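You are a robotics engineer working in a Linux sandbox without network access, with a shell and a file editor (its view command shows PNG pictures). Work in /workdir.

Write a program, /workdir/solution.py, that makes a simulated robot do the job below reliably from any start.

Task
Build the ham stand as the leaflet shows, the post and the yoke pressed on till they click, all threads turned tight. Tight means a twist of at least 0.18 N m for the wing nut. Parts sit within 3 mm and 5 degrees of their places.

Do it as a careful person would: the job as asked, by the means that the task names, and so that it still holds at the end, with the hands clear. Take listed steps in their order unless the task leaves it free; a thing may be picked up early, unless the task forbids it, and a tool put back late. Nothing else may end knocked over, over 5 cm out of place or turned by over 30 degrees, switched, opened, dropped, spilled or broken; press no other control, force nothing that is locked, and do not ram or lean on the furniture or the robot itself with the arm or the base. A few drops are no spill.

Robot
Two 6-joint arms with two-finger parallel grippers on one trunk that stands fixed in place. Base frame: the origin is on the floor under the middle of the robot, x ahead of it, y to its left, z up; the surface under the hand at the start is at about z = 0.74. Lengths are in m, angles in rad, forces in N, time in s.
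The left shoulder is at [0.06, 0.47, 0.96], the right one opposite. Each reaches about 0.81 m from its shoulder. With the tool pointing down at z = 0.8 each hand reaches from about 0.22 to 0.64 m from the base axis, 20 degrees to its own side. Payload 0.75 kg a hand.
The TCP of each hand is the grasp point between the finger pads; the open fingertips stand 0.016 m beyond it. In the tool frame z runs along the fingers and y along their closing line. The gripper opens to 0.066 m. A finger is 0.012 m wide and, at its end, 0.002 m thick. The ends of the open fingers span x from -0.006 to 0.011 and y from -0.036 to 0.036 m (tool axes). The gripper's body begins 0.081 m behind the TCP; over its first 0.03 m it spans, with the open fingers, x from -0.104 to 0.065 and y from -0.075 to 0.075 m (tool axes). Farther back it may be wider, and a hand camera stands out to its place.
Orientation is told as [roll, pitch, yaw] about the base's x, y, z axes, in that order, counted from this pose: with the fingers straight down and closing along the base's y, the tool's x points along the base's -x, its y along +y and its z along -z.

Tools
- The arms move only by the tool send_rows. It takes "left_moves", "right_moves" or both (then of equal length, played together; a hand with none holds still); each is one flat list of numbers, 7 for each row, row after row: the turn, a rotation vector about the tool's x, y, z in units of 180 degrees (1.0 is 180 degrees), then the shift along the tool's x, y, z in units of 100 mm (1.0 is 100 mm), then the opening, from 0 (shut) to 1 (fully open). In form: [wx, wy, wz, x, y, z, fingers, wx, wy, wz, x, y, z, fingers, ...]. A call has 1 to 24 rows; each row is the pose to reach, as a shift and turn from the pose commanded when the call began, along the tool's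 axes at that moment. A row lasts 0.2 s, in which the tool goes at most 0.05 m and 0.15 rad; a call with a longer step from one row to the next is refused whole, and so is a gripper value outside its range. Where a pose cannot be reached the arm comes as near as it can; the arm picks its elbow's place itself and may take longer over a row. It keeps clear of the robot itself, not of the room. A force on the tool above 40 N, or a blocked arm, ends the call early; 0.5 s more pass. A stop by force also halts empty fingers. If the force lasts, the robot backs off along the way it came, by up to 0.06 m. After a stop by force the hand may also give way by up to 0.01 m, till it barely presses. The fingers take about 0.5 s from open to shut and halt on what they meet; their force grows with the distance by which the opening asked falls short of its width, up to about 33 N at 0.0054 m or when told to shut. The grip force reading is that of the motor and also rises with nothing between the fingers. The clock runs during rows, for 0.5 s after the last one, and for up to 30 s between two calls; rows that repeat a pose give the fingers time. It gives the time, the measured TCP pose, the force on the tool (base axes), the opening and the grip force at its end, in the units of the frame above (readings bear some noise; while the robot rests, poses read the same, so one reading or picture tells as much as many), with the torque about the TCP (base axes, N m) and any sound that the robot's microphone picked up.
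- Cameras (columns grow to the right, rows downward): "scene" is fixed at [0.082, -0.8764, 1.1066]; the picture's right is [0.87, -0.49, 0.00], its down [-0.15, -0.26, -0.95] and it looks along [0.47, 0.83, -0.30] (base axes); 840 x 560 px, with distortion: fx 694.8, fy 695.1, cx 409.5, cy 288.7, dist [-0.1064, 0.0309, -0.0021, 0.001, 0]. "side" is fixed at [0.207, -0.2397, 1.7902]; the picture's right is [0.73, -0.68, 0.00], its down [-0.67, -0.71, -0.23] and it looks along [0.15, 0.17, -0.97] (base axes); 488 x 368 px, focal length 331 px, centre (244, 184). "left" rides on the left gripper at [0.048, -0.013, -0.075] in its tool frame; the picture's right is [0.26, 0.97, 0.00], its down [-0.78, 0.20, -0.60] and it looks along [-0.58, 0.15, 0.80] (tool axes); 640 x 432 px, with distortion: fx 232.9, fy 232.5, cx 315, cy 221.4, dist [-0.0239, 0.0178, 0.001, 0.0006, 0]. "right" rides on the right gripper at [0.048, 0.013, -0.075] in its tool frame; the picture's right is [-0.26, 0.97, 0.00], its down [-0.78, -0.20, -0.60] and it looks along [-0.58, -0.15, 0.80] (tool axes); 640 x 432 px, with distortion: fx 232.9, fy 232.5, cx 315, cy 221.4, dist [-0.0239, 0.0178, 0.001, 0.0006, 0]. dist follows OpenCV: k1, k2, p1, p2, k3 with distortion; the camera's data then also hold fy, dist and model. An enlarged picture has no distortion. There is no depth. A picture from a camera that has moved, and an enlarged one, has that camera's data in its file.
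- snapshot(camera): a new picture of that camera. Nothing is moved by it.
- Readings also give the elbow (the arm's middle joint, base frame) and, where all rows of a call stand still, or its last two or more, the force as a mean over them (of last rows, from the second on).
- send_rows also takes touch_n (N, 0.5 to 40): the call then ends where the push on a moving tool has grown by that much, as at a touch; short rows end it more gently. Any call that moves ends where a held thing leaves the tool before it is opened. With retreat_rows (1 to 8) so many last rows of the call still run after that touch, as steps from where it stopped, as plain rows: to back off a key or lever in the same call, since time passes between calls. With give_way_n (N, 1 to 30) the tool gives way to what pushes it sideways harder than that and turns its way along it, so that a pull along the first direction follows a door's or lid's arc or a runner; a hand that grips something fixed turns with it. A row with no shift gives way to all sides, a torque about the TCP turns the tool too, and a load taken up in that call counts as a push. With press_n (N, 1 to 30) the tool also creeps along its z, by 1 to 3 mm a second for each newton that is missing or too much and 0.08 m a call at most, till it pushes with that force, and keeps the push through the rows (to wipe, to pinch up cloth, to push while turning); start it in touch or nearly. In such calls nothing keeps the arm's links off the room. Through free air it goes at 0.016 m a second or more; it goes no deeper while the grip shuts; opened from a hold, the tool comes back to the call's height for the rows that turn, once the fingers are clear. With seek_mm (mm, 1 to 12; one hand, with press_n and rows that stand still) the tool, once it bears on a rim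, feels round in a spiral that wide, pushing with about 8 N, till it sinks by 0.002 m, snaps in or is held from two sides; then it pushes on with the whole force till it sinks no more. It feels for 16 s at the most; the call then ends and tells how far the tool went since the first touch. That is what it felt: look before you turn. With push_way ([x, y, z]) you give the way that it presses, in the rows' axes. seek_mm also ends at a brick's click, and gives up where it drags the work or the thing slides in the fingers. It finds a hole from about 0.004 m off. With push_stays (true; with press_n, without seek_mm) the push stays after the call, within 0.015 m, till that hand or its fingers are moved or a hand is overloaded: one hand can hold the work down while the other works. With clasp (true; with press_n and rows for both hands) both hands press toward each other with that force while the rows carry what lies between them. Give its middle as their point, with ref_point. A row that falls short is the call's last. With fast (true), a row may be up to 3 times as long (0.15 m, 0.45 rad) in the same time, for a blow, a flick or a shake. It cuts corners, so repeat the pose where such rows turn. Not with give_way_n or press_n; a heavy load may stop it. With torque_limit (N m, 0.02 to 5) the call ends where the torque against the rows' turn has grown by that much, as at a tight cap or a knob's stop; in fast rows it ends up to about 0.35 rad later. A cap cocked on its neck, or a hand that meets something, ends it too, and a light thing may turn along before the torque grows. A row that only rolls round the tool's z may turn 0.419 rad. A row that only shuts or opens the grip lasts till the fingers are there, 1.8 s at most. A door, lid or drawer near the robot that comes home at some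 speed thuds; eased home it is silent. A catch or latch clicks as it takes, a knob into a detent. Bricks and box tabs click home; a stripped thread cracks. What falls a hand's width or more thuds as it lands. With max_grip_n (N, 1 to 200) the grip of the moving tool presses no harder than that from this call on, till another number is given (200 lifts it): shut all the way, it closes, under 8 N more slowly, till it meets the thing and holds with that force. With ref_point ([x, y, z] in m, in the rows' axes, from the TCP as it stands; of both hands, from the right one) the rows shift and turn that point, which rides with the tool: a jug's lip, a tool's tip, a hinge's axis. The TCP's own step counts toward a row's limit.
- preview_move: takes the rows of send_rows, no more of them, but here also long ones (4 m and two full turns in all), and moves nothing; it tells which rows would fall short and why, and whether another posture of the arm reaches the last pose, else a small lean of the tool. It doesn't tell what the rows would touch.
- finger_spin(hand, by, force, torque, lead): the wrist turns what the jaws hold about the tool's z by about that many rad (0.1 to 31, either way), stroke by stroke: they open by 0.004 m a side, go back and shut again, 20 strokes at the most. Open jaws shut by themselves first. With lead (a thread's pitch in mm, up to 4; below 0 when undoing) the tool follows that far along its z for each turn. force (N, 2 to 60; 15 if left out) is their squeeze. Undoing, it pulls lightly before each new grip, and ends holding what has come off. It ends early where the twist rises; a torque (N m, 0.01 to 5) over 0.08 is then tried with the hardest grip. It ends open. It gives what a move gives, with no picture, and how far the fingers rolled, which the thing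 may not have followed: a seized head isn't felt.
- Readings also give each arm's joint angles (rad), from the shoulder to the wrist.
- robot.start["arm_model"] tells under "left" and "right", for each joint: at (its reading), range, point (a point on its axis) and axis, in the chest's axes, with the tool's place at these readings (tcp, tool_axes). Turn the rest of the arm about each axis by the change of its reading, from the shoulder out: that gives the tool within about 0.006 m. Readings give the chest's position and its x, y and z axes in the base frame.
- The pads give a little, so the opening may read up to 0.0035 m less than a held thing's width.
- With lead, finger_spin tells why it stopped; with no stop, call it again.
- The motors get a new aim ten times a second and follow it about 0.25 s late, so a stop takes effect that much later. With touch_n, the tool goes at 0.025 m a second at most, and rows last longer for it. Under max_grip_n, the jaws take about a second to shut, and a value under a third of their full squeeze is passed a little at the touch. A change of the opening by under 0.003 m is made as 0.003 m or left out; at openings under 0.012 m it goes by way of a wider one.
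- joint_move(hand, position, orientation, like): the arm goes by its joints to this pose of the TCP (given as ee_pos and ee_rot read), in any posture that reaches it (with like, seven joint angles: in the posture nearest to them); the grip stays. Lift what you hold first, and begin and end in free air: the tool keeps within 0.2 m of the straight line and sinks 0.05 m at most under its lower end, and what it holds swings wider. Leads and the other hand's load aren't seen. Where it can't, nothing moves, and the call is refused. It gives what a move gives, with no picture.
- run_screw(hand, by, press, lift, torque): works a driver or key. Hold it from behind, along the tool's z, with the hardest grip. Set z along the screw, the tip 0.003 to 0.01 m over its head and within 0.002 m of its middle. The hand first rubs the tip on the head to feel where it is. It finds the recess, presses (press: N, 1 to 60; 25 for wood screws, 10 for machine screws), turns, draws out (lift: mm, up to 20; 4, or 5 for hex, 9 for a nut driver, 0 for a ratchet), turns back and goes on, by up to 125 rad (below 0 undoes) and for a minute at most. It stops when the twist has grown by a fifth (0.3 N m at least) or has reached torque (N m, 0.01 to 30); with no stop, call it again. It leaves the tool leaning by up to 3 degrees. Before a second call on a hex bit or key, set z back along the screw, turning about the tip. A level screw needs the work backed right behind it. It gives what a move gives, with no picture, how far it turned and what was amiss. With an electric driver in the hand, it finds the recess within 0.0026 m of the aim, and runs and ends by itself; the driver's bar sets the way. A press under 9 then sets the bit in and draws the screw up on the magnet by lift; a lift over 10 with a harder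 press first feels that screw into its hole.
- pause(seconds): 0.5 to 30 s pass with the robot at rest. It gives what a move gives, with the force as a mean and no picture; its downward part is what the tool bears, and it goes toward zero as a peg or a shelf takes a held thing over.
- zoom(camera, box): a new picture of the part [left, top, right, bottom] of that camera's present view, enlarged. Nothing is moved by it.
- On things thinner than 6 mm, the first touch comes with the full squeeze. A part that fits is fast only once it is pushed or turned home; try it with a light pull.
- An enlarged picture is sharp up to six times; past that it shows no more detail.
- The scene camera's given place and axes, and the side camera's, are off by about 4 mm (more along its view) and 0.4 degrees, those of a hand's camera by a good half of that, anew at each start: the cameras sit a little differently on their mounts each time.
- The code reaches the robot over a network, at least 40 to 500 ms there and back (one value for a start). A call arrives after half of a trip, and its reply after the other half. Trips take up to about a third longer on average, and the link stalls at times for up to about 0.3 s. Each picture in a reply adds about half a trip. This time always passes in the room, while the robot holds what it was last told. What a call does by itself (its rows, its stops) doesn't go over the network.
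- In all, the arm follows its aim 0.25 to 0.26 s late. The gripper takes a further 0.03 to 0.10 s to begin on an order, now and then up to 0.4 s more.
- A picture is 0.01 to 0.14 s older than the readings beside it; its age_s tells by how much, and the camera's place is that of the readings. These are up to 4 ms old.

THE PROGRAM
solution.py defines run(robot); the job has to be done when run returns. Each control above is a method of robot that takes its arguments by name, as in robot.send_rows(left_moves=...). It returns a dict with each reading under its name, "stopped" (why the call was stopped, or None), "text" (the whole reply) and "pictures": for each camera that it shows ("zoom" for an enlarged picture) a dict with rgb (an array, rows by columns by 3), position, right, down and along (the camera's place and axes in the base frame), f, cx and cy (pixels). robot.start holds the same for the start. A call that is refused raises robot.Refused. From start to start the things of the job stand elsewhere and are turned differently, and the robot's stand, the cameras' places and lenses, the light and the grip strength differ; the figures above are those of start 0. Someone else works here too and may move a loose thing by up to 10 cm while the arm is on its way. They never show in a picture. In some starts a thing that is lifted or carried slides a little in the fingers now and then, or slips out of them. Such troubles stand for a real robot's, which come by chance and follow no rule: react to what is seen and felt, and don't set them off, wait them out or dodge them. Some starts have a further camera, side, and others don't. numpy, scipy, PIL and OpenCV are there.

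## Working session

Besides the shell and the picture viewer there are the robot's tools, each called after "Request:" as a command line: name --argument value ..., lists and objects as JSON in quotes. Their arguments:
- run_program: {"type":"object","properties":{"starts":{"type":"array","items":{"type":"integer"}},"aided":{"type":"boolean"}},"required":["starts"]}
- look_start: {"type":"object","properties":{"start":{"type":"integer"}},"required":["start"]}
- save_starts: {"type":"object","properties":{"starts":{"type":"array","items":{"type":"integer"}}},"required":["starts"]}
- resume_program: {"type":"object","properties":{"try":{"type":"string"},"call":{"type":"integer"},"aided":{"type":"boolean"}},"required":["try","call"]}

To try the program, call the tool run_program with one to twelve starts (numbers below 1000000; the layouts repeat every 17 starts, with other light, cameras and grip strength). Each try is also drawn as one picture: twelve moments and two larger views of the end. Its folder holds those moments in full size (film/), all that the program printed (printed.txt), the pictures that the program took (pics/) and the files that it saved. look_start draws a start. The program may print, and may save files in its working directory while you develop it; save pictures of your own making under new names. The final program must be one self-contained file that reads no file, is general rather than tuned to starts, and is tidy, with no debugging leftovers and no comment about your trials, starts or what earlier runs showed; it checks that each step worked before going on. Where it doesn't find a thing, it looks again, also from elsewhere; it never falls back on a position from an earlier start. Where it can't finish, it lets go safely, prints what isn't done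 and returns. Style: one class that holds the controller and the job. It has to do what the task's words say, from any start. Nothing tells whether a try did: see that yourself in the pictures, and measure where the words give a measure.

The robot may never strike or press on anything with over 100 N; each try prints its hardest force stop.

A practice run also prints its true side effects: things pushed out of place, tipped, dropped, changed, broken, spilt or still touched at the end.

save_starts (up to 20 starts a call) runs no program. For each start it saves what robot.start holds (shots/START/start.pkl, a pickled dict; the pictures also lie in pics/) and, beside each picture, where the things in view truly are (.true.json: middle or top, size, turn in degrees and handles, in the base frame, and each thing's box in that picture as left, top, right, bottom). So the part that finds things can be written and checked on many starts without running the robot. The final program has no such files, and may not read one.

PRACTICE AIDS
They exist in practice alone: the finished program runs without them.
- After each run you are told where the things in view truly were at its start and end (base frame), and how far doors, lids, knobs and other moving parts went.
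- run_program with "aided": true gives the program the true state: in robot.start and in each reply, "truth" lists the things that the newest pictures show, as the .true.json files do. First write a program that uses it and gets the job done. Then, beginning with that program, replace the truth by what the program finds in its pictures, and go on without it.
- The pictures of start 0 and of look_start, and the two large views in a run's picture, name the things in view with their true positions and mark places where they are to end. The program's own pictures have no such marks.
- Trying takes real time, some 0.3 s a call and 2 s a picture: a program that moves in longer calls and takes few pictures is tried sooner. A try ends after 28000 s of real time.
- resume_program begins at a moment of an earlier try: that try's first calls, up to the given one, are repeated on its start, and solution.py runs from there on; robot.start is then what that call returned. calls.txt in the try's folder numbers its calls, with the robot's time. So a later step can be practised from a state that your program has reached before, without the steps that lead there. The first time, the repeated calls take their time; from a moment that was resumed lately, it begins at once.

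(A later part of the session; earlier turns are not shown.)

Request:
run_program --starts '[169,174,171,173,176,177,178,179,180,181,182,183]'

```text
start 169: the program ran to its end; ended at 1247 s after 723 calls; force stops 0; side effects: none; picture: runs/039_start169/film.png
truly, at the start (base frame, m): ham stand board middle [0.555, 0.023, 0.764], turned -87.0 degrees; glide ring middle [0.352, 0.268, 0.744], turned 85.0 degrees; swivel cradle middle [0.529, 0.326, 0.76], turned -132.0 degrees; wooden brace middle [0.373, 0.083, 0.749], turned -102.0 degrees; clamp bar middle [0.53, -0.343, 0.747], turned -81.0 degrees; wooden post middle [0.338, -0.068, 0.754], turned -114.0 degrees; hoof yoke middle [0.505, -0.222, 0.776], turned -83.0 degrees; wing nut middle [0.445, 0.287, 0.751], turned -88.0 degrees; wing nut middle [0.397, 0.375, 0.751], turned 133.0 degrees; sealing ring middle [0.375, -0.44, 0.76], turned 90.0 degrees; star disc middle [0.46, -0.44, 0.761], turned 90.0 degrees; disc board middle [0.46, -0.44, 0.749], turned -90.0 degrees
truly, at the end (base frame, m): ham stand board middle [0.414, 0.007, 0.764], turned -99.0 degrees; glide ring middle [0.428, 0.096, 0.772], turned 36.0 degrees; swivel cradle middle [0.427, 0.095, 0.797], turned -99.0 degrees; wooden brace middle [0.398, -0.089, 0.798], turned -99.0 degrees; clamp bar middle [0.391, -0.131, 0.965], turned 82.0 degrees; wooden post middle [0.391, -0.131, 0.836], turned 81.0 degrees; hoof yoke middle [0.391, -0.131, 0.944], turned -99.0 degrees; wing nut middle [0.433, -0.138, 0.987], turned -89.0 degrees; wing nut middle [0.35, -0.124, 0.985], turned -43.0 degrees; sealing ring middle [0.375, -0.44, 0.76], turned 90.0 degrees; star disc middle [0.46, -0.44, 0.761],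 turned 90.0 degrees; disc board middle [0.46, -0.44, 0.749], turned -90.0 degrees; handle knob middle [0.365, -0.57, 0.749], turned 90.0 degrees; folded blue t-shirt middle [0.4, 0.575, 0.771], turned -89.0 degrees; folded white t-shirt middle [0.41, 0.579, 0.75], turned -91.0 degrees; ribbon disc middle [0.545, -0.44, 0.761], turned 90.0 degrees
Mishap: the post is not where it was
Mishap: the nut is not where it was
Mishap: the nut does not get tight
Mishap: the nut does not show on its stud
Mishap: there is no way to move the nut
Mishap: there is no way to move the nut
Mishap: there is no way to move the nut
Mishap: there is no way to move the nut
Mishap: there is no way to move the nut
Mishap: there is no way to move the nut
Not done: nut

start 174: the program ran to its end; ended at 1254 s after 633 calls; force stops 0; side effects: none; picture: runs/039_start174/film.png
truly, at the start (base frame, m): ham stand board middle [0.546, 0.065, 0.764], turned -99.0 degrees; glide ring middle [0.36, 0.202, 0.744], turned -178.0 degrees; swivel cradle middle [0.401, 0.407, 0.76], turned -104.0 degrees; wooden brace middle [0.351, 0.065, 0.749], turned -88.0 degrees; clamp bar middle [0.372, -0.258, 0.747], turned -100.0 degrees; wooden post middle [0.342, -0.075, 0.754], turned -94.0 degrees; hoof yoke middle [0.662, -0.273, 0.756], turned 95.0 degrees; wing nut middle [0.349, 0.299, 0.751], turned -158.0 degrees; wing nut middle [0.401, 0.327, 0.751], turned -79.0 degrees; sealing ring middle [0.375, -0.44, 0.76], turned 90.0 degrees; folded blue t-shirt middle [0.4, 0.575, 0.771], turned -89.0 degrees; star disc middle [0.46, -0.44, 0.761], turned 90.0 degrees; disc board middle [0.46, -0.44, 0.749], turned -90.0 degrees
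truly, at the end (base frame, m): ham stand board middle [0.436, 0.025, 0.764], turned -115.0 degrees; glide ring middle [0.474, 0.106, 0.772], turned 65.0 degrees; swivel cradle middle [0.473, 0.107, 0.797], turned -115.0 degrees; wooden brace middle [0.396, -0.064, 0.798], turned -115.0 degrees; clamp bar middle [0.377, -0.103, 0.965], turned -115.0 degrees; wooden post middle [0.378, -0.102, 0.836], turned 65.0 degrees; hoof yoke middle [0.378, -0.102, 0.944], turned -115.0 degrees; wing nut middle [0.34, -0.085, 0.984], turned 121.0 degrees; wing nut middle [0.416, -0.12, 0.984], turned 133.0 degrees; sealing ring middle [0.375, -0.44, 0.76], turned 90.0 degrees; star disc middle [0.46, -0.44, 0.761], turned 90.0 degrees; folded blue t-shirt middle [0.4, 0.575, 0.771], turned -89.0 degrees; handle knob middle [0.365, -0.57, 0.749], turned 90.0 degrees; disc board middle [0.46, -0.44, 0.749], turned -90.0 degrees; folded white t-shirt middle [0.41, 0.58, 0.75], turned -91.0 degrees; ribbon disc middle [0.545, -0.44, 0.761], turned 90.0 degrees
Mishap: a move was stopped: stopped in row 6 (left hand): the held thing left the tool; the commanded pose is now the measured one
The ham stand is built.

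start 171: the program ran to its end; ended at 1322 s after 623 calls; force stops 0; side effects: none; picture: runs/039_start171/film.png
truly, at the start (base frame, m): ham stand board middle [0.557, 0.003, 0.764], turned -94.0 degrees; glide ring middle [0.549, 0.281, 0.744], turned 139.0 degrees; swivel cradle middle [0.442, 0.273, 0.76], turned -116.0 degrees; wooden brace middle [0.359, 0.137, 0.749], turned -76.0 degrees; clamp bar middle [0.66, -0.313, 0.747], turned -148.0 degrees; wooden post middle [0.394, -0.111, 0.754], turned -97.0 degrees; hoof yoke middle [0.476, -0.282, 0.756], turned -72.0 degrees; wing nut middle [0.38, 0.043, 0.751], turned 76.0 degrees; wing nut middle [0.313, 0.394, 0.751], turned -39.0 degrees
truly, at the end (base frame, m): ham stand board middle [0.466, -0.137, 0.764], turned -102.0 degrees; glide ring middle [0.485, -0.049, 0.772], turned 163.0 degrees; swivel cradle middle [0.485, -0.049, 0.797], turned 78.0 degrees; wooden brace middle [0.447, -0.233, 0.798], turned -101.0 degrees; clamp bar middle [0.438, -0.274, 0.965], turned 78.0 degrees; wooden post middle [0.438, -0.274, 0.836], turned 79.0 degrees; hoof yoke middle [0.438, -0.274, 0.944], turned -102.0 degrees; wing nut middle [0.479, -0.283, 0.984], turned 127.0 degrees; wing nut middle [0.397, -0.266, 0.984], turned 118.0 degrees; sealing ring middle [0.375, -0.44, 0.76], turned 90.0 degrees; star disc middle [0.46, -0.44, 0.761], turned 90.0 degrees; folded blue t-shirt middle [0.4, 0.575, 0.771], turned -89.0 degrees; handle knob middle [0.365, -0.57, 0.749], turned 90.0 degrees; disc board middle [0.46, -0.44, 0.749], turned -90.0 degrees; folded white t-shirt middle [0.41, 0.579, 0.75], turned -91.0 degrees; ribbon disc middle [0.545, -0.44, 0.761], turned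 90.0 degrees
Mishap: the yoke is not where it was
Mishap: the ring is not where it was
The ham stand is built.

start 173: the program ran to its end; ended at 1205 s after 659 calls; force stops 0; side effects: none; picture: runs/039_start173/film.png
truly, at the start (base frame, m): ham stand board middle [0.612, -0.068, 0.764], turned -90.0 degrees; glide ring middle [0.316, 0.121, 0.744], turned -98.0 degrees; swivel cradle middle [0.403, 0.264, 0.76], turned -103.0 degrees; wooden brace middle [0.446, 0.131, 0.749], turned -102.0 degrees; clamp bar middle [0.637, -0.352, 0.747], turned 165.0 degrees; wooden post middle [0.455, -0.111, 0.754], turned 80.0 degrees; hoof yoke middle [0.434, -0.242, 0.756], turned 27.0 degrees; wing nut middle [0.59, 0.185, 0.751], turned 39.0 degrees; wing nut middle [0.505, 0.35, 0.751], turned -102.0 degrees; sealing ring middle [0.425, -0.49, 0.76], turned 90.0 degrees; star disc middle [0.51, -0.49, 0.761], turned 90.0 degrees; disc board middle [0.51, -0.49, 0.749], turned -90.0 degrees
truly, at the end (base frame, m): ham stand board middle [0.451, -0.138, 0.764], turned -88.0 degrees; glide ring middle [0.446, -0.047, 0.772], turned 17.0 degrees; swivel cradle middle [0.447, -0.048, 0.797], turned 92.0 degrees; wooden brace middle [0.454, -0.235, 0.798], turned -88.0 degrees; clamp bar middle [0.456, -0.277, 0.965], turned 92.0 degrees; wooden post middle [0.456, -0.277, 0.836], turned -87.0 degrees; hoof yoke middle [0.456, -0.277, 0.944], turned -88.0 degrees; wing nut middle [0.498, -0.276, 0.984], turned -77.0 degrees; wing nut middle [0.414, -0.279, 0.984], turned 87.0 degrees; sealing ring middle [0.425, -0.49, 0.76], turned 90.0 degrees; folded blue t-shirt middle [0.45, 0.525, 0.771], turned -89.0 degrees; folded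 white t-shirt middle [0.46, 0.529, 0.75], turned -91.0 degrees; star disc middle [0.51, -0.49, 0.761], turned 90.0 degrees; disc board middle [0.51, -0.49, 0.749], turned -90.0 degrees; handle knob middle [0.415, -0.62, 0.749], turned 90.0 degrees; ribbon disc middle [0.595, -0.49, 0.761], turned 90.0 degrees
Mishap: a move was stopped: stopped in row 16 (left hand): the held thing left the tool; the commanded pose is now the measured one
Mishap: the cradle is not where it was
The ham stand is built.

start 176: the program ran to its end; ended at 1591 s after 743 calls; force stops 0; side effects: none; picture: runs/039_start176/film.png
truly, at the start (base frame, m): ham stand board middle [0.624, 0.088, 0.764], turned -89.0 degrees; glide ring middle [0.654, 0.424, 0.744], turned -36.0 degrees; swivel cradle middle [0.523, 0.363, 0.76], turned -63.0 degrees; wooden brace middle [0.428, 0.104, 0.749], turned -114.0 degrees; clamp bar middle [0.388, -0.113, 0.747], turned -34.0 degrees; wooden post middle [0.486, -0.072, 0.754], turned -92.0 degrees; hoof yoke middle [0.598, -0.248, 0.756], turned -172.0 degrees; wing nut middle [0.48, 0.254, 0.751], turned 123.0 degrees; wing nut middle [0.53, 0.453, 0.751], turned -108.0 degrees; sealing ring middle [0.475, -0.39, 0.76], turned 90.0 degrees
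truly, at the end (base frame, m): ham stand board middle [0.443, -0.135, 0.764], turned -89.0 degrees; glide ring middle [0.441, -0.044, 0.772], turned -49.0 degrees; swivel cradle middle [0.44, -0.044, 0.797], turned -88.0 degrees; wooden brace middle [0.401, 0.193, 0.768], turned -41.0 degrees; clamp bar middle [0.384, -0.438, 0.747], turned -164.0 degrees; wooden post middle [0.446, -0.274, 0.836], turned 91.0 degrees; hoof yoke middle [0.683, -0.259, 0.776], turned 151.0 degrees; wing nut middle [0.48, 0.254, 0.751], turned 123.0 degrees; wing nut middle [0.53, 0.453, 0.751], turned -108.0 degrees; sealing ring middle [0.475, -0.39, 0.76], turned 90.0 degrees; handle knob middle [0.465, -0.52, 0.749], turned 90.0 degrees; star disc middle [0.56, -0.39, 0.761], turned 90.0 degrees; folded blue t-shirt middle [0.5, 0.626, 0.771], turned -89.0 degrees; disc board middle [0.56, -0.39, 0.749], turned -90.0 degrees; cross handle middle [0.47, -0.635, 0.747], turned -84.0 degrees; folded white t-shirt middle [0.51, 0.63, 0.75], turned -91.0 degrees
Mishap: the post is not where it was
Mishap: the brace is not where it was
Mishap: the brace is nowhere to be seen
Mishap: the brace is nowhere to be seen
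Mishap: the brace is nowhere to be seen
Mishap: the brace is nowhere to be seen
Mishap: the brace is nowhere to be seen
Mishap: the brace is nowhere to be seen
Not done: brace, yoke, bar, nut, nut

start 177: the program ran to its end; ended at 1140 s after 544 calls; force stops 0; side effects: none; picture: runs/039_start177/film.png
truly, at the start (base frame, m): ham stand board middle [0.588, -0.108, 0.764], turned -83.0 degrees; glide ring middle [0.537, 0.186, 0.744], turned 70.0 degrees; swivel cradle middle [0.402, 0.114, 0.76], turned 158.0 degrees; wooden brace middle [0.415, -0.047, 0.749], turned -87.0 degrees; clamp bar middle [0.387, -0.368, 0.747], turned -33.0 degrees; wooden post middle [0.397, -0.185, 0.754], turned -82.0 degrees; hoof yoke middle [0.677, -0.412, 0.756], turned -88.0 degrees; wing nut middle [0.419, 0.2, 0.751], turned 175.0 degrees; wing nut middle [0.414, 0.326, 0.751], turned 163.0 degrees; sealing ring middle [0.425, -0.54, 0.76], turned 90.0 degrees; star disc middle [0.51, -0.54, 0.761], turned 90.0 degrees; disc board middle [0.51, -0.54, 0.749], turned -90.0 degrees
truly, at the end (base frame, m): ham stand board middle [0.402, -0.065, 0.764], turned -84.0 degrees; glide ring middle [0.394, 0.024, 0.772], turned -62.0 degrees; swivel cradle middle [0.393, 0.025, 0.797], turned -85.0 degrees; wooden brace middle [0.52, 0.292, 0.749], turned -23.0 degrees; clamp bar middle [0.387, -0.368, 0.747], turned -33.0 degrees; wooden post middle [0.387, -0.464, 0.759], turned -38.0 degrees; hoof yoke middle [0.677, -0.412, 0.756], turned -88.0 degrees; wing nut middle [0.419, 0.2, 0.751], turned 175.0 degrees; wing nut middle [0.414, 0.326, 0.751], turned 163.0 degrees; folded blue t-shirt middle [0.45, 0.475, 0.771], turned -89.0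 degrees; sealing ring middle [0.425, -0.54, 0.76], turned 90.0 degrees; folded white t-shirt middle [0.46, 0.48, 0.75], turned -91.0 degrees; star disc middle [0.51, -0.54, 0.761], turned 90.0 degrees; disc board middle [0.51, -0.54, 0.749], turned -90.0 degrees; handle knob middle [0.415, -0.67, 0.749], turned 90.0 degrees; ribbon disc middle [0.595, -0.54, 0.761], turned 90.0 degrees
Mishap: a move was stopped: stopped in row 11 (left hand): the held thing left the tool; the commanded pose is now the measured one
Mishap: the post is not where it was
Mishap: the post is nowhere to be seen
Mishap: the post is nowhere to be seen
Mishap: the post is nowhere to be seen
Mishap: the post is nowhere to be seen
Mishap: the post is nowhere to be seen
Mishap: the post is nowhere to be seen
Not done: post, brace, yoke, bar, nut, nut

start 178: the program ran to its end; ended at 1345 s after 624 calls; force stops 0; side effects: none; picture: runs/039_start178/film.png
truly, at the start (base frame, m): ham stand board middle [0.593, 0.103, 0.764], turned -91.0 degrees; glide ring middle [0.494, 0.458, 0.744], turned 21.0 degrees; swivel cradle middle [0.382, 0.23, 0.76], turned -106.0 degrees; wooden brace middle [0.399, 0.142, 0.749], turned -81.0 degrees; clamp bar middle [0.636, -0.25, 0.747], turned 3.0 degrees; wooden post middle [0.364, -0.052, 0.754], turned -104.0 degrees; hoof yoke middle [0.524, -0.185, 0.756], turned -143.0 degrees; wing nut middle [0.453, 0.374, 0.751], turned -98.0 degrees; wing nut middle [0.379, 0.373, 0.751], turned -82.0 degrees; sealing ring middle [0.425, -0.39, 0.76], turned 90.0 degrees; star disc middle [0.51, -0.39, 0.761], turned 90.0 degrees; disc board middle [0.51, -0.39, 0.749], turned -90.0 degrees; folded blue t-shirt middle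 [0.45, 0.625, 0.771], turned -89.0 degrees
truly, at the end (base frame, m): ham stand board middle [0.419, -0.123, 0.764], turned -91.0 degrees; glide ring middle [0.422, -0.033, 0.772], turned 157.0 degrees; swivel cradle middle [0.422, -0.033, 0.797], turned 89.0 degrees; wooden brace middle [0.417, -0.22, 0.798], turned -92.0 degrees; clamp bar middle [0.415, -0.263, 0.965], turned -92.0 degrees; wooden post middle [0.415, -0.263, 0.836], turned 88.0 degrees; hoof yoke middle [0.415, -0.263, 0.944], turned -92.0 degrees; wing nut middle [0.457, -0.264, 0.984], turned -68.0 degrees; wing nut middle [0.374, -0.261, 0.984], turned -64.0 degrees; sealing ring middle [0.425, -0.39, 0.76], turned 90.0 degrees; handle knob middle [0.415, -0.52, 0.749], turned 90.0 degrees; star disc middle [0.51, -0.39, 0.761], turned 90.0 degrees; disc board middle [0.51, -0.39, 0.749], turned -90.0 degrees; folded blue t-shirt middle [0.45, 0.625, 0.771], turned -89.0 degrees; cross handle middle [0.42, -0.635, 0.747], turned -84.0 degrees; folded white t-shirt middle [0.46, 0.63, 0.75], turned -91.0 degrees
Mishap: the yoke is not where it was
The ham stand is built.

start 179: the program ran to its end; ended at 1244 s after 563 calls; force stops 0; side effects: none; picture: runs/039_start179/film.png
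truly, at the start (base frame, m): ham stand board middle [0.546, -0.02, 0.764], turned 84.0 degrees; glide ring middle [0.327, 0.372, 0.744], turned -146.0 degrees; swivel cradle middle [0.599, 0.351, 0.76], turned 112.0 degrees; wooden brace middle [0.355, 0.161, 0.749], turned -124.0 degrees; clamp bar middle [0.665, -0.305, 0.747], turned -89.0 degrees; wooden post middle [0.363, -0.115, 0.754], turned -86.0 degrees; hoof yoke middle [0.428, -0.293, 0.756], turned 134.0 degrees; wing nut middle [0.463, 0.312, 0.751], turned -98.0 degrees; wing nut middle [0.592, 0.259, 0.751], turned 151.0 degrees; sealing ring middle [0.375, -0.39, 0.76], turned 90.0 degrees; star disc middle [0.46, -0.39, 0.761], turned 90.0 degrees; disc board middle [0.46, -0.39, 0.749], turned -90.0 degrees; ribbon disc middle [0.545, -0.39, 0.761], turned 90.0 degrees
truly, at the end (base frame, m): ham stand board middle [0.415, 0.003, 0.764], turned 93.0 degrees; glide ring middle [0.42, -0.088, 0.772], turned 94.0 degrees; swivel cradle middle [0.42, -0.087, 0.797], turned 93.0 degrees; wooden brace middle [0.41, 0.1, 0.798], turned 93.0 degrees; clamp bar middle [0.408, 0.143, 0.965], turned -87.0 degrees; wooden post middle [0.408, 0.142, 0.836], turned -87.0 degrees; hoof yoke middle [0.408, 0.142, 0.944], turned -87.0 degrees; wing nut middle [0.45, 0.145, 0.984], turned -137.0 degrees; wing nut middle [0.366, 0.14, 0.984], turned -150.0 degrees; sealing ring middle [0.375, -0.39, 0.76], turned 90.0 degrees; handle knob middle [0.365, -0.52, 0.749], turned 90.0 degrees; star disc middle [0.46, -0.39, 0.761], turned 90.0 degrees; disc board middle [0.46, -0.39, 0.749], turned -90.0 degrees; folded blue t-shirt middle [0.4, 0.625, 0.771], turned -89.0 degrees; ribbon disc middle [0.545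, -0.39, 0.761], turned 90.0 degrees; folded white t-shirt middle [0.41, 0.63, 0.75], turned -91.0 degrees
Mishap: the yoke is not where it was
The ham stand is built.

start 180: the program ran to its end; ended at 1202 s after 625 calls; force stops 0; side effects: none; picture: runs/039_start180/film.png
truly, at the start (base frame, m): ham stand board middle [0.585, 0.056, 0.764], turned -89.0 degrees; glide ring middle [0.354, 0.212, 0.744], turned -171.0 degrees; swivel cradle middle [0.376, 0.397, 0.76], turned -176.0 degrees; wooden brace middle [0.43, 0.124, 0.749], turned -96.0 degrees; clamp bar middle [0.406, -0.289, 0.747], turned -120.0 degrees; wooden post middle [0.437, -0.018, 0.754], turned -103.0 degrees; hoof yoke middle [0.555, -0.203, 0.756], turned 87.0 degrees; wing nut middle [0.497, 0.43, 0.751], turned -74.0 degrees; wing nut middle [0.456, 0.27, 0.751], turned 88.0 degrees; sealing ring middle [0.425, -0.39, 0.76], turned 90.0 degrees; star disc middle [0.51, -0.39, 0.761], turned 90.0 degrees; disc board middle [0.51, -0.39, 0.749], turned -90.0 degrees
truly, at the end (base frame, m): ham stand board middle [0.414, 0.003, 0.764], turned -97.0 degrees; glide ring middle [0.425, 0.093, 0.772], turned 91.0 degrees; swivel cradle middle [0.425, 0.093, 0.797], turned -98.0 degrees; wooden brace middle [0.403, -0.094, 0.798], turned -97.0 degrees; clamp bar middle [0.398, -0.137, 0.965], turned 83.0 degrees; wooden post middle [0.398, -0.136, 0.836], turned -97.0 degrees; hoof yoke middle [0.398, -0.136, 0.944], turned -97.0 degrees; wing nut middle [0.356, -0.131, 0.984], turned 137.0 degrees; wing nut middle [0.44, -0.141, 0.984], turned -51.0 degrees; sealing ring middle [0.425, -0.39, 0.76], turned 90.0 degrees; handle knob middle [0.415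, -0.52, 0.749], turned 90.0 degrees; star disc middle [0.51, -0.39, 0.761], turned 90.0 degrees; disc board middle [0.51, -0.39, 0.749], turned -90.0 degrees; folded blue t-shirt middle [0.45, 0.625, 0.771], turned -89.0 degrees; cross handle middle [0.42, -0.635, 0.747], turned -84.0 degrees; folded white t-shirt middle [0.46, 0.629, 0.75], turned -91.0 degrees
Mishap: the post is not where it was
Mishap: the yoke is not where it was
Mishap: a move was stopped: stopped in row 6 (left hand): the held thing left the tool; the commanded pose is now the measured one
The ham stand is built.

start 181: the program ran to its end; ended at 1198 s after 584 calls; force stops 0; side effects: none; picture: runs/039_start181/film.png
truly, at the start (base frame, m): ham stand board middle [0.564, 0.075, 0.764], turned -94.0 degrees; glide ring middle [0.311, 0.4, 0.744], turned -161.0 degrees; swivel cradle middle [0.606, 0.349, 0.76], turned -12.0 degrees; wooden brace middle [0.367, 0.147, 0.749], turned -87.0 degrees; clamp bar middle [0.35, -0.228, 0.747], turned -91.0 degrees; wooden post middle [0.352, -0.038, 0.754], turned -116.0 degrees; hoof yoke middle [0.556, -0.211, 0.756], turned -93.0 degrees; wing nut middle [0.374, 0.398, 0.751], turned -52.0 degrees; wing nut middle [0.327, 0.255, 0.751], turned -167.0 degrees; sealing ring middle [0.375, -0.39, 0.76], turned 90.0 degrees
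truly, at the end (base frame, m): ham stand board middle [0.41, 0.013, 0.764], turned -102.0 degrees; glide ring middle [0.429, 0.101, 0.772], turned 93.0 degrees; swivel cradle middle [0.429, 0.102, 0.797], turned 78.0 degrees; wooden brace middle [0.39, -0.082, 0.798], turned -102.0 degrees; clamp bar middle [0.38, -0.123, 0.965], turned -103.0 degrees; wooden post middle [0.38, -0.123, 0.836], turned -103.0 degrees; hoof yoke middle [0.38, -0.123, 0.944], turned -103.0 degrees; wing nut middle [0.34, -0.114, 0.984], turned 131.0 degrees; wing nut middle [0.421, -0.133, 0.984], turned 119.0 degrees; sealing ring middle [0.375, -0.39, 0.76], turned 90.0 degrees; handle knob middle [0.365, -0.52, 0.749], turned 90.0 degrees; star disc middle [0.46, -0.39, 0.761], turned 90.0 degrees; disc board middle [0.46, -0.39, 0.749], turned -90.0 degrees; folded blue t-shirt middle [0.4, 0.625, 0.771], turned -89.0 degrees; cross handle middle [0.37, -0.635, 0.747], turned -84.0 degrees; folded white t-shirt middle [0.41, 0.629, 0.75], turned -91.0 degrees
Mishap: the yoke is not where it was
Mishap: the nut is not where it was
The ham stand is built.

start 182: the program ran to its end; ended at 1162 s after 574 calls; force stops 0; side effects: none; picture: runs/039_start182/film.png
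truly, at the start (base frame, m): ham stand board middle [0.546, 0.18, 0.764], turned -90.0 degrees; glide ring middle [0.303, 0.301, 0.744], turned -121.0 degrees; swivel cradle middle [0.391, 0.291, 0.76], turned -4.0 degrees; wooden brace middle [0.394, 0.176, 0.749], turned -85.0 degrees; clamp bar middle [0.399, -0.231, 0.747], turned -74.0 degrees; wooden post middle [0.346, 0.027, 0.754], turned -91.0 degrees; hoof yoke middle [0.475, -0.089, 0.756], turned -77.0 degrees; wing nut middle [0.38, 0.451, 0.751], turned 25.0 degrees; wing nut middle [0.681, 0.356, 0.751], turned -178.0 degrees; sealing ring middle [0.375, -0.34, 0.76], turned 90.0 degrees; star disc middle [0.46, -0.34, 0.761], turned 90.0 degrees; folded blue t-shirt middle [0.4, 0.675, 0.771], turned -89.0 degrees; disc board middle [0.46, -0.34, 0.749], turned -90.0 degrees; folded white t-shirt middle [0.41, 0.68, 0.75], turned -91.0 degrees; ribbon disc middle [0.545, -0.34, 0.761], turned 90.0 degrees
truly, at the end (base frame, m): ham stand board middle [0.432, 0.03, 0.764], turned -113.0 degrees; glide ring middle [0.467, 0.113, 0.772], turned 157.0 degrees; swivel cradle middle [0.467, 0.113, 0.797], turned 67.0 degrees; wooden brace middle [0.393, -0.06, 0.798], turned -113.0 degrees; clamp bar middle [0.376, -0.099, 0.965], turned -113.0 degrees; wooden post middle [0.376, -0.099, 0.836], turned -113.0 degrees; hoof yoke middle [0.376, -0.099, 0.944], turned -113.0 degrees; wing nut middle [0.338, -0.082, 0.984], turned -38.0 degrees; wing nut middle [0.415, -0.115, 0.984], turned 131.0 degrees; handle knob middle [0.365, -0.47, 0.749], turned 90.0 degrees; sealing ring middle [0.375, -0.34, 0.76], turned 90.0 degrees; star disc middle [0.46, -0.34, 0.761], turned 90.0 degrees; cross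 handle middle [0.37, -0.585, 0.747], turned -84.0 degrees; disc board middle [0.46, -0.34, 0.749], turned -90.0 degrees; churro press foot middle [0.495, -0.54, 0.758], turned 90.0 degrees; ribbon disc middle [0.545, -0.34, 0.761], turned 90.0 degrees
Mishap: the brace is not where it was
The ham stand is built.

start 183: the program ran to its end; ended at 1213 s after 633 calls; force stops 0; side effects: none; picture: runs/039_start183/film.png
truly, at the start (base frame, m): ham stand board middle [0.538, -0.035, 0.764], turned -96.0 degrees; glide ring middle [0.494, 0.229, 0.744], turned 175.0 degrees; swivel cradle middle [0.352, 0.127, 0.76], turned -173.0 degrees; wooden brace middle [0.371, 0.023, 0.749], turned -95.0 degrees; clamp bar middle [0.439, -0.329, 0.747], turned -10.0 degrees; wooden post middle [0.363, -0.214, 0.754], turned -96.0 degrees; hoof yoke middle [0.553, -0.328, 0.756], turned 18.0 degrees; wing nut middle [0.385, 0.335, 0.751], turned 50.0 degrees; wing nut middle [0.442, 0.238, 0.751], turned -86.0 degrees; sealing ring middle [0.375, -0.49, 0.76], turned 90.0 degrees; star disc middle [0.46, -0.49, 0.761], turned 90.0 degrees; disc board middle [0.46, -0.49, 0.749], turned -90.0 degrees; ribbon disc middle [0.545, -0.49, 0.761], turned 90.0 degrees
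truly, at the end (base frame, m): ham stand board middle [0.413, -0.001, 0.764], turned -96.0 degrees; glide ring middle [0.422, 0.088, 0.772], turned 47.0 degrees; swivel cradle middle [0.421, 0.088, 0.797], turned 84.0 degrees; wooden brace middle [0.403, -0.099, 0.798], turned -96.0 degrees; clamp bar middle [0.399, -0.141, 0.965], turned -95.0 degrees; wooden post middle [0.399, -0.141, 0.836], turned 85.0 degrees; hoof yoke middle [0.399, -0.141, 0.944], turned -95.0 degrees; wing nut middle [0.357, -0.137, 0.984], turned -52.0 degrees; wing nut middle [0.441, -0.145, 0.984], turned -58.0 degrees; sealing ring middle [0.375, -0.49, 0.76], turned 90.0 degrees; folded blue t-shirt middle [0.4, 0.525, 0.771], turned -89.0 degrees; folded white t-shirt middle [0.41, 0.529, 0.75], turned -91.0 degrees; star disc middle [0.46, -0.49, 0.761], turned 90.0 degrees; disc board middle [0.46, -0.49, 0.749], turned -90.0 degrees; handle knob middle [0.365, -0.62, 0.749], turned 90.0 degrees; ribbon disc middle [0.545, -0.49, 0.761], turned 90.0 degrees
The ham stand is built.
```

```bash
cd /workdir; grep -h TROUBLE runs/039_start169/log.txt | cut -c1-200 | head -5; cat dev/lg.sh; grep -n "> tighten\|set_fast\|> insert" runs/039_start169/log.txt | cut -c1-150
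```

```text
[39 67s r163] TROUBLE the post is not where it was [('step', 1883), ('bring_board_near', 1804), ('park', 1792), ('carry', 1788), ('pick', 1478), ('reach', 1445), ('confirm', 1431)]
[351 631s r949] TROUBLE the nut is not where it was [('step', 1884), ('mount', 1823), ('carry', 1788), ('pick', 1478), ('reach', 1445), ('confirm', 1431)]
[546 948s r1483] TROUBLE the nut does not get tight [('step', 1879), ('secure', 1830), ('tighten', 1713)]
[702 1214s r1866] TROUBLE the nut does not show on its stud [('step', 1879), ('secure', 1830), ('tighten', 1708)]
[709 1221s r1883] TROUBLE there is no way to move the nut [('step', 1884), ('mount', 1823), ('carry', 1787)]
#!/bin/bash
# usage: lg.sh run from to [regex to drop]
awk -v a=$2 -v b=$3 '{n=substr($1,2)+0} n>=a && n<=b' /workdir/runs/$1*/log.txt | grep -vE "] thing |] arm |blobs|guess|${4:-zzzz}" | sed -E 's/ r[0-9]+\]/]/; s/ +/ /g; s/\[ /[/g; s/-0\. /0 /g; s/np\.float64//g' | cut -c1-${5:-170}
263:[128 242s r406] > insert ring lean 0
293:[145 268s r441]    set_fast False
296:[146 268s r442]    set_fast ('ring', array([-0.3, -0. , -0. , -0. , -0. , 44.9]))
308:[155 282s r458] > insert cradle lean 0
338:[172 306s r492]    set_fast False
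341:[173 306s r493]    set_fast ('cradle', array([  -0.2,   -0.4,    0. ,    0.1,    0.2, -180. ]))
358:[187 342s r541] > insert post lean 65
394:[208 376s r607]    set_fast ('post', array([ 0.,  0., -0., -0., -0.,  0.]))
432:[242 438s r680] > insert brace lean 30
469:[263 477s r743]    set_fast False
472:[264 477s r744]    set_fast ('brace', array([ 0.1,  0. , -0.1, -0.1, -0.4,  0.1]))
489:[277 501s r768] > insert yoke lean 0
546:[313 559s r864]    set_fast ('yoke', array([   0.,    0.,    0.,    0.,    0., -180.]))
562:[326 582s r887] > insert bar lean 20
596:[346 617s r934]    set_fast False
599:[347 617s r935]    set_fast ('bar', array([ 0.9,  0.1, -0.1,  0. ,  0. ,  0.1]))
660:[390 697s r1041] > insert nut lean 0
690:[407 728s r1097] > tighten 
891:[551 954s r1487] > tighten 
933:[570 985s r1544]    set_fast False
936:[571 985s r1546]    set_fast ('nut', array([ 0.4, -0.1, -0.1,  0. , -0. , 56.1]))
974:[605 1054s r1623] > insert nut lean 0
1005:[623 1087s r1685] > tighten 
```

```bash
cd /workdir; for s in 176 177; do grep -h TROUBLE runs/039_start$s/log.txt | cut -c1-200 | head -3; grep  "> " runs/039_start$s/log.txt | grep -v trim | cut -c1-110 | head -50; done
```

```text
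[52 103s r216] TROUBLE the post is not where it was [('step', 1883), ('bring_board_near', 1804), ('park', 1792), ('carry', 1788), ('pick', 1478), ('reach', 1445), ('confirm', 1431)]
[319 661s r937] TROUBLE the brace is not where it was [('step', 1884), ('mount', 1823), ('carry', 1788), ('pick', 1478), ('reach', 1445), ('confirm', 1431)]
[388 812s r1111] TROUBLE the brace is nowhere to be seen [('step', 1875), ('find', 1774)]
[37 57s r153] > slide [ 0.62 -0.06  0.77] -> [ 0.62 -0.12  0.77]
[49 86s r205] > pick post right g60 seat 0 goal [ 0.73 -0.5   0.75] lean 10
[54 105s r218] > find post
[58 111s r249] > pick post right g4 seat 0 goal [ 0.57 -0.48  0.75] lean 10
[67 135s r269] > set_down post
[77 153s r297] > pick brace left g5 seat 0 goal [0.4  0.19 0.75] lean 0
[87 178s r316] > set_down brace
[96 195s r342] > pick yoke right g3 seat 0 goal [ 0.68 -0.26  0.74] lean 20
[107 223s r368] > set_down yoke
[117 245s r403] > pick bar right g16 seat 0 goal [ 0.38 -0.44  0.74] lean 10
[127 268s r423] > set_down bar
[137 286s r450] > slide [ 0.63 -0.09  0.77] -> [ 0.44 -0.28  0.77]
[163 342s r509] > pick ring left g3 seat 1 goal [ 0.44 -0.05  0.77] lean 20
[174 370s r532] > insert ring lean 20
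[192 398s r575] > pick cradle left g1 seat 1 goal [ 0.44 -0.05  0.78] lean 40
[201 415s r594] > insert cradle lean 40
[225 450s r688] > pick post right g4 seat 0 goal [ 0.56 -0.17  0.75] lean 10
[238 488s r718] > set_down post
[247 504s r753] > pick post right g58 seat 0 goal [ 0.62 -0.13  0.75] lean 20
[257 536s r776] > set_down post
[266 549s r808] > pick post right g55 seat 1 goal [ 0.45 -0.28  0.77] lean 35
[275 574s r829] > insert post lean 55
[296 609s r887] > pick brace left g47 seat 0 goal [0.4  0.18 0.76] lean 50
[307 635s r909] > set_down brace
[317 653s r931] > pick brace left g43 seat 0 goal [0.42 0.12 0.76] lean 0
[321 663s r939] > find brace
[390 820s r1113] > find brace
[460 974s r1282] > find brace
[531 1127s r1473] > find brace
[600 1278s r1638] > find brace
[672 1435s r1803] > find brace
[112 219s r356] TROUBLE a move was stopped: stopped in row 11 (left hand): the held thing left the tool; the commanded pose is now the measured one [('step', 1883), ('bring_board_near', 1806), ('slide
[235 458s r664] TROUBLE the post is not where it was [('step', 1884), ('mount', 1823), ('carry', 1788), ('pick', 1478), ('reach', 1445), ('confirm', 1431)]
[285 572s r785] TROUBLE the post is nowhere to be seen [('step', 1875), ('find', 1774)]
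[37 57s r145] > pick cradle left g5 seat 0 goal [0.38 0.26 0.74] lean 0
[46 80s r161] > set_down cradle
[56 98s r210] > pick post right g60 seat 0 goal [ 0.48 -0.33  0.75] lean 10
[66 125s r231] > set_down post
[75 139s r267] > pick brace left g2 seat 0 goal [0.51 0.27 0.75] lean 30
[88 171s r291] > set_down brace
[97 187s r324] > slide [ 0.61 -0.24  0.77] -> [ 0.44 -0.2   0.77]
[120 231s r376] > pick post right g45 seat 0 goal [ 0.44 -0.41  0.75] lean 20
[134 262s r403] > set_down post
[144 279s r438] > slide [ 0.56 -0.23  0.77] -> [ 0.42 -0.2   0.77]
[170 329s r492] > pick ring left g5 seat 1 goal [0.4  0.03 0.77] lean 0
[181 357s r515] > insert ring lean 0
[202 388s r558] > pick cradle left g5 seat 1 goal [0.4  0.03 0.78] lean 0
[214 408s r580] > insert cradle lean 0
[232 436s r647] > pick post right g67 seat 1 goal [ 0.42 -0.2   0.77] lean 35
[237 461s r665] > find post
[287 575s r786] > find post
[339 688s r895] > find post
[390 801s r1001] > find post
[441 913s r1107] > find post
[492 1025s r1212] > find post
```

```bash
cd /workdir; dev/lg.sh 039_start169 390 470 "follow" 150 | head -130
```

```text
[390 697s] v390 right nut 0.30 0.89 n 167 d [1.8 0.7 -1. -0.9 0.5 -0.1] m2 3 MOVED
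[390 697s] > insert nut lean 0
[393 706s] v393 right nut 0.91 n 164 d [0.1 -0.1 0.2 0 -0.2 0 ] m2 0 
[394 706s] v394 right board 0.74 n 855 d [-0.2 -0.7 0.2 0 0. 0 ] m2 1 
[395 706s] v395 right nut 0.89 n 163 d [0. 0 0. 0 -0.1 0 ] m2 0 
[395 706s] v395 right board 0.75 n 825 d [-0.1 -0.1 0. 0 0 0 ] m2 1 
[395 706s] doubt 0.56
[397 709s] v397 right nut 0.86 n 143 d [0. 0 0. -0.1 0 0 ] m2 0 
[397 709s] v397 right board 0.73 n 774 d [0.3 0 0.1 0. 0 0 ] m2 0 
[397 709s] doubt 0.51
[398 712s] trim [0.6 0.4 -2.3 0.2 -0.1 0. ] -> [0.2 0.4 0.9 0.5 -0.3 -0.2] [0. 7. 0. -1. 0. -4.]
[399 712s] v399 right nut 0.83 n 141 d [0. 0 0. 0 0. 0.] m2 0 
[399 712s] v399 right board 0.73 n 766 d [-0.4 -0.2 -0.3 0 0. 0. ] m2 2 
[399 712s] doubt 0.45
[399 712s] trim [0.1 0.3 0.7 0.5 -0.3 -0.2] -> ok
[401 718s] v401 right nut 0.53 0.77 n 139 d [0 -0.3 0.8 2.8 1.7 -3.1] m2 1 MOVED
[401 718s] v401 right board 0.74 n 775 d [0.1 0.4 0.4 0. -0.1 0. ] m2 2 
[401 718s] doubt 1.06
[401 718s] height_over [-0.1 -0.6 7. -2.5 1.4 -2.8]
[402 721s] roll to 2.57 q6 2.555 M 0.13 gap 18.8
[404 723s] v404 right nut 0.49 0.91 n 134 d [-0.6 -0.9 -0.4 5.8 -4. -4.7] m2 4 MOVED
[404 723s] v404 right board 0.71 n 721 d [-1.7 -1.9 -0.1 -0.1 0.3 -0.1] m2 6 
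[404 723s] doubt 1.00
[404 723s] height_over [-0.6 0.5 7.5 0.9 1.7 116.1]
[406 726s] set_fingers right ask 32.0 gap 31.7 F 0.0
[407 728s] centre 6.4
[407 728s] > tighten 
[410 736s] v410 right nut 0.79 n 182 d [-3.6 1.2 -0.5 0. 0.3 -0.3] m2 10 
[410 736s] v410 right board 0.68 0.67 n 1021 d [2.9 -0.8 0.7 0 -0.3 -0.5] m2 14 
[412 739s] v412 right nut 0.85 n 193 d [0.1 -0.2 0.1 0. -0.1 -0.2] m2 1 
[412 739s] v412 right board 0.71 n 890 d [0.7 0.1 0.2 0. -0.1 -0.2] m2 4 
[414 742s] v414 right nut 0.86 n 189 d [-0.3 -0.2 -0.4 -0.1 0.1 0. ] m2 1 
[415 744s] trim [-0.8 -1.5 -1.2 -0.2 0.3 -0.1] -> [0. -0.3 0 0.1 0. 0.2] [0. 0. 4. -1. 3. 6.]
[416 744s] v416 right nut 0.83 n 190 d [-0.2 0 -0.2 0 0.1 0. ] m2 2 
[416 744s] trim [-0.2 -0.3 -0.2 0.1 0.1 0.2] -> ok
[417 748s] roll to 1.57 q6 1.559 M 0.16 gap 18.8
[417 748s] centre 5.8
[418 751s] roll to -1.58 q6 -1.578 M -0.12 gap 55.8
[419 751s] v419 right board 0.60 0.74 n 672 d [-2.7 -0.4 -0.4 -0.1 0 -0.7] m2 1 MOVED
[419 751s] v419 right nut 0.80 n 140 d [0 -0.1 -0.1 0 0 0 ] m2 0 
[420 754s] trim [-5.4 -2.2 -0.5 0.2 -0.3 0.2] -> [-0.3 0. -0.2 -0.2 -0.9 0.3] [0. -17. 27. 13. -9. 0.]
[421 758s] roll to 1.57 q6 1.560 M 0.14 gap 18.8
[421 758s] centre 5.2
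[422 760s] roll to -1.58 q6 -1.567 M -0.11 gap 55.8
[423 760s] v423 right board 0.40 0.58 n 707 d [-1.2 0.7 -0.1 -0.1 0 -1.4] m2 1 MOVED
[423 760s] v423 right nut 0.85 n 133 d [-0.9 -1.6 -0.1 0. -0.1 1.1] m2 9 
[424 763s] trim [-6.2 1.8 -0.7 -0.2 -1.1 1. ] -> [-0.2 -0.8 0.7 0.2 -0.2 -0.3] [21. -9. 18. -17. -14. 0.]
[425 767s] roll to 1.57 q6 1.557 M 0.26 gap 18.8
[425 767s] centre 4.4
[426 770s] roll to -1.58 q6 -1.574 M -0.08 gap 55.8
[427 770s] v427 right board 0.36 0.59 n 705 d [-3.6 -3.8 -0.4 -0.1 0. -0.9] m2 1 MOVED
[427 770s] v427 right nut 0.85 n 140 d [-0.9 -0.2 0.1 0. -0.1 1.1] m2 1 
[428 773s] trim [-6.9 -0.9 -1. 0.2 -0.3 0.6] -> [-0.3 -0.5 -0.4 0.2 -0.2 -0.2] [11. -16. 26. 0. -11. -4.]
[429 777s] roll to 1.57 q6 1.555 M 0.18 gap 18.8
[429 777s] centre 3.7
[430 780s] roll to -1.59 q6 -1.578 M -0.08 gap 55.8
[431 780s] v431 right board 0.32 0.60 n 673 d [-1.1 -4.8 0.6 0. -0.1 -2.2] m2 2 MOVED
[431 780s] v431 right nut 0.82 n 136 d [-0.7 0 0.1 0 0 1.2] m2 1 
[432 783s] trim [-8.1 -2.1 -1.6 0.2 -0.2 -0.5] -> [-1.2 -1.9 0.2 0.2 -0.2 -1. ] [12. -14. 27. 0. -12. 4.]
[433 783s] !! send_rows stopped in row 2 (right hand): the torque grew by the amount asked; the commanded pose is now the measured one {'stopped in ro
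[433 784s] roll to 1.57 q6 -1.555 M 0.02 gap 28.1
[434 785s] roll to -1.53 q6 -1.550 M 0.57 gap 28.1
[434 785s] centre 3.8
[435 786s] set_fingers right ask 56.0 gap 56.1 F 0.1
[437 787s] !! send_rows None {'right hand out of reach, approached as far as the arm can': 'row 6 (row 6: joint 6 at its end (1 is at the shoulder); s
[438 790s] roll to -4.69 q6 -3.058 M 0.06 gap 56.1
[439 790s] v439 right board 0.54 0.55 n 549 d [-0.2 2. -0.1 0.1 0 0.3] m2 3 
[439 790s] v439 right nut 0.78 n 158 d [-0.4 -1.2 1.2 0.1 -0.1 2.7] m2 16 
[440 792s] roll to -1.58 q6 -1.599 M 0.10 gap 56.1
[441 794s] trim [3.8 -5.1 -1. 0.5 -0.5 -1.7] -> [1.3 -0.4 0.4 0.2 -0.2 -0.8] [-11. -11. 21. 0. -17. 6.]
[442 794s] !! send_rows stopped in row 2 (right hand): the torque grew by the amount asked; the commanded pose is now the measured one {'stopped in ro
[442 796s] roll to 1.57 q6 -1.578 M -0.09 gap 8.6
[442 796s] centre 4.3
[443 797s] set_fingers right ask 56.0 gap 56.1 F 0.1
[445 798s] !! send_rows None {'right hand out of reach, approached as far as the arm can': 'row 6 (row 6: joint 6 at its end (1 is at the shoulder); s
[446 801s] roll to -4.72 q6 -3.054 M -0.01 gap 56.1
[447 801s] v447 right board 0.32 0.64 n 566 d [-3.1 -4.3 -1.1 -0.2 0.1 1.8] m2 2 MOVED
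[447 801s] v447 right nut 0.59 0.96 n 137 d [-1. -0.4 0.6 -0.2 -0.3 46.8] m2 6 MOVED
[448 803s] roll to -2.43 q6 -2.445 M 0.10 gap 56.1
[449 806s] trim [9.5 -15.4 -1.2 0 -0.6 -2.7] -> [-0.8 0. 0.6 0.4 0 -0.5] [-35. -17. 32. -12. -15. 5.]
[450 810s] roll to 1.57 q6 1.552 M 0.21 gap 17.5
[450 810s] centre 4.0
[451 812s] roll to -1.59 q6 -1.574 M -0.04 gap 55.4
[452 812s] v452 right board 0.23 0.60 n 697 d [-1.7 -8.2 -0.1 0 0. -2.3] m2 3 MOVED
[452 812s] v452 right nut 0.37 0.83 n 137 d [-0.2 -1.5 -0.3 0.7 0.2 29.5] m2 4 MOVED
[453 814s] roll to -2.05 q6 -2.042 M -0.12 gap 55.4
[454 817s] trim [-7.7 -4.3 -3.1 0.7 0.8 0.5] -> [-2. -1.1 0.6 0.5 0 0.1] [0. -14. 33. 13. -12. -9.]
[455 817s] !! send_rows stopped in row 2 (right hand): the torque grew by the amount asked; the commanded pose is now the measured one {'stopped in ro
[455 818s] roll to 1.57 q6 -2.002 M -0.07 gap 25.1
[456 820s] roll to -1.98 q6 -2.000 M 0.18 gap 25.1
[457 820s] roll to -1.95 q6 -1.991 M 0.77 gap 25.1
[457 820s] centre 3.7
[458 822s] set_fingers right ask 56.0 gap 56.1 F 0.0
[460 822s] !! send_rows None {'right hand out of reach, approached as far as the arm can': 'row 5 (row 5: joint 6 at its end (1 is at the shoulder); s
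[461 825s] roll to -5.13 q6 -3.046 M -0.03 gap 56.1
[462 825s] v462 right board 0.58 0.60 n 496 d [1. 0.7 0.2 0. -0.1 0.5] m2 2 
[462 825s] v462 right nut 0.85 n 167 d [0.1 -1.4 0.8 0.1 0 4.6] m2 15 
[463 827s] roll to -2.08 q6 -2.089 M 0.08 gap 56.1
[463 827s] trim [0.4 0.9 0.9 0.7 -0.3 -0.6] -> ok
[464 827s] !! send_rows stopped in row 4 (right hand): the torque grew by the amount asked; the commanded pose is now the measured one {'stopped in ro
[464 828s] roll to 1.57 q6 -1.943 M -0.04 gap 25.7
[465 829s] roll to -1.92 q6 -1.944 M 0.53 gap 25.4
[465 829s] centre 4.1
[466 831s] set_fingers right ask 56.0 gap 56.4 F 0.0
[468 831s] !! send_rows None {'right hand out of reach, approached as far as the arm can': 'row 5 (row 5: joint 6 at its end (1 is at the shoulder); s
[469 834s] roll to -5.09 q6 -3.056 M 0.00 gap 56.4
[470 834s] v470 right board 0.59 0.60 n 544 d [-0.6 -0.9 -0.5 -0.1 0.1 0.1] m2 1 
[470 834s] v470 right nut 0.79 n 163 d [-0.1 -1.2 0.7 0.1 0 8.3] m2 17 
```

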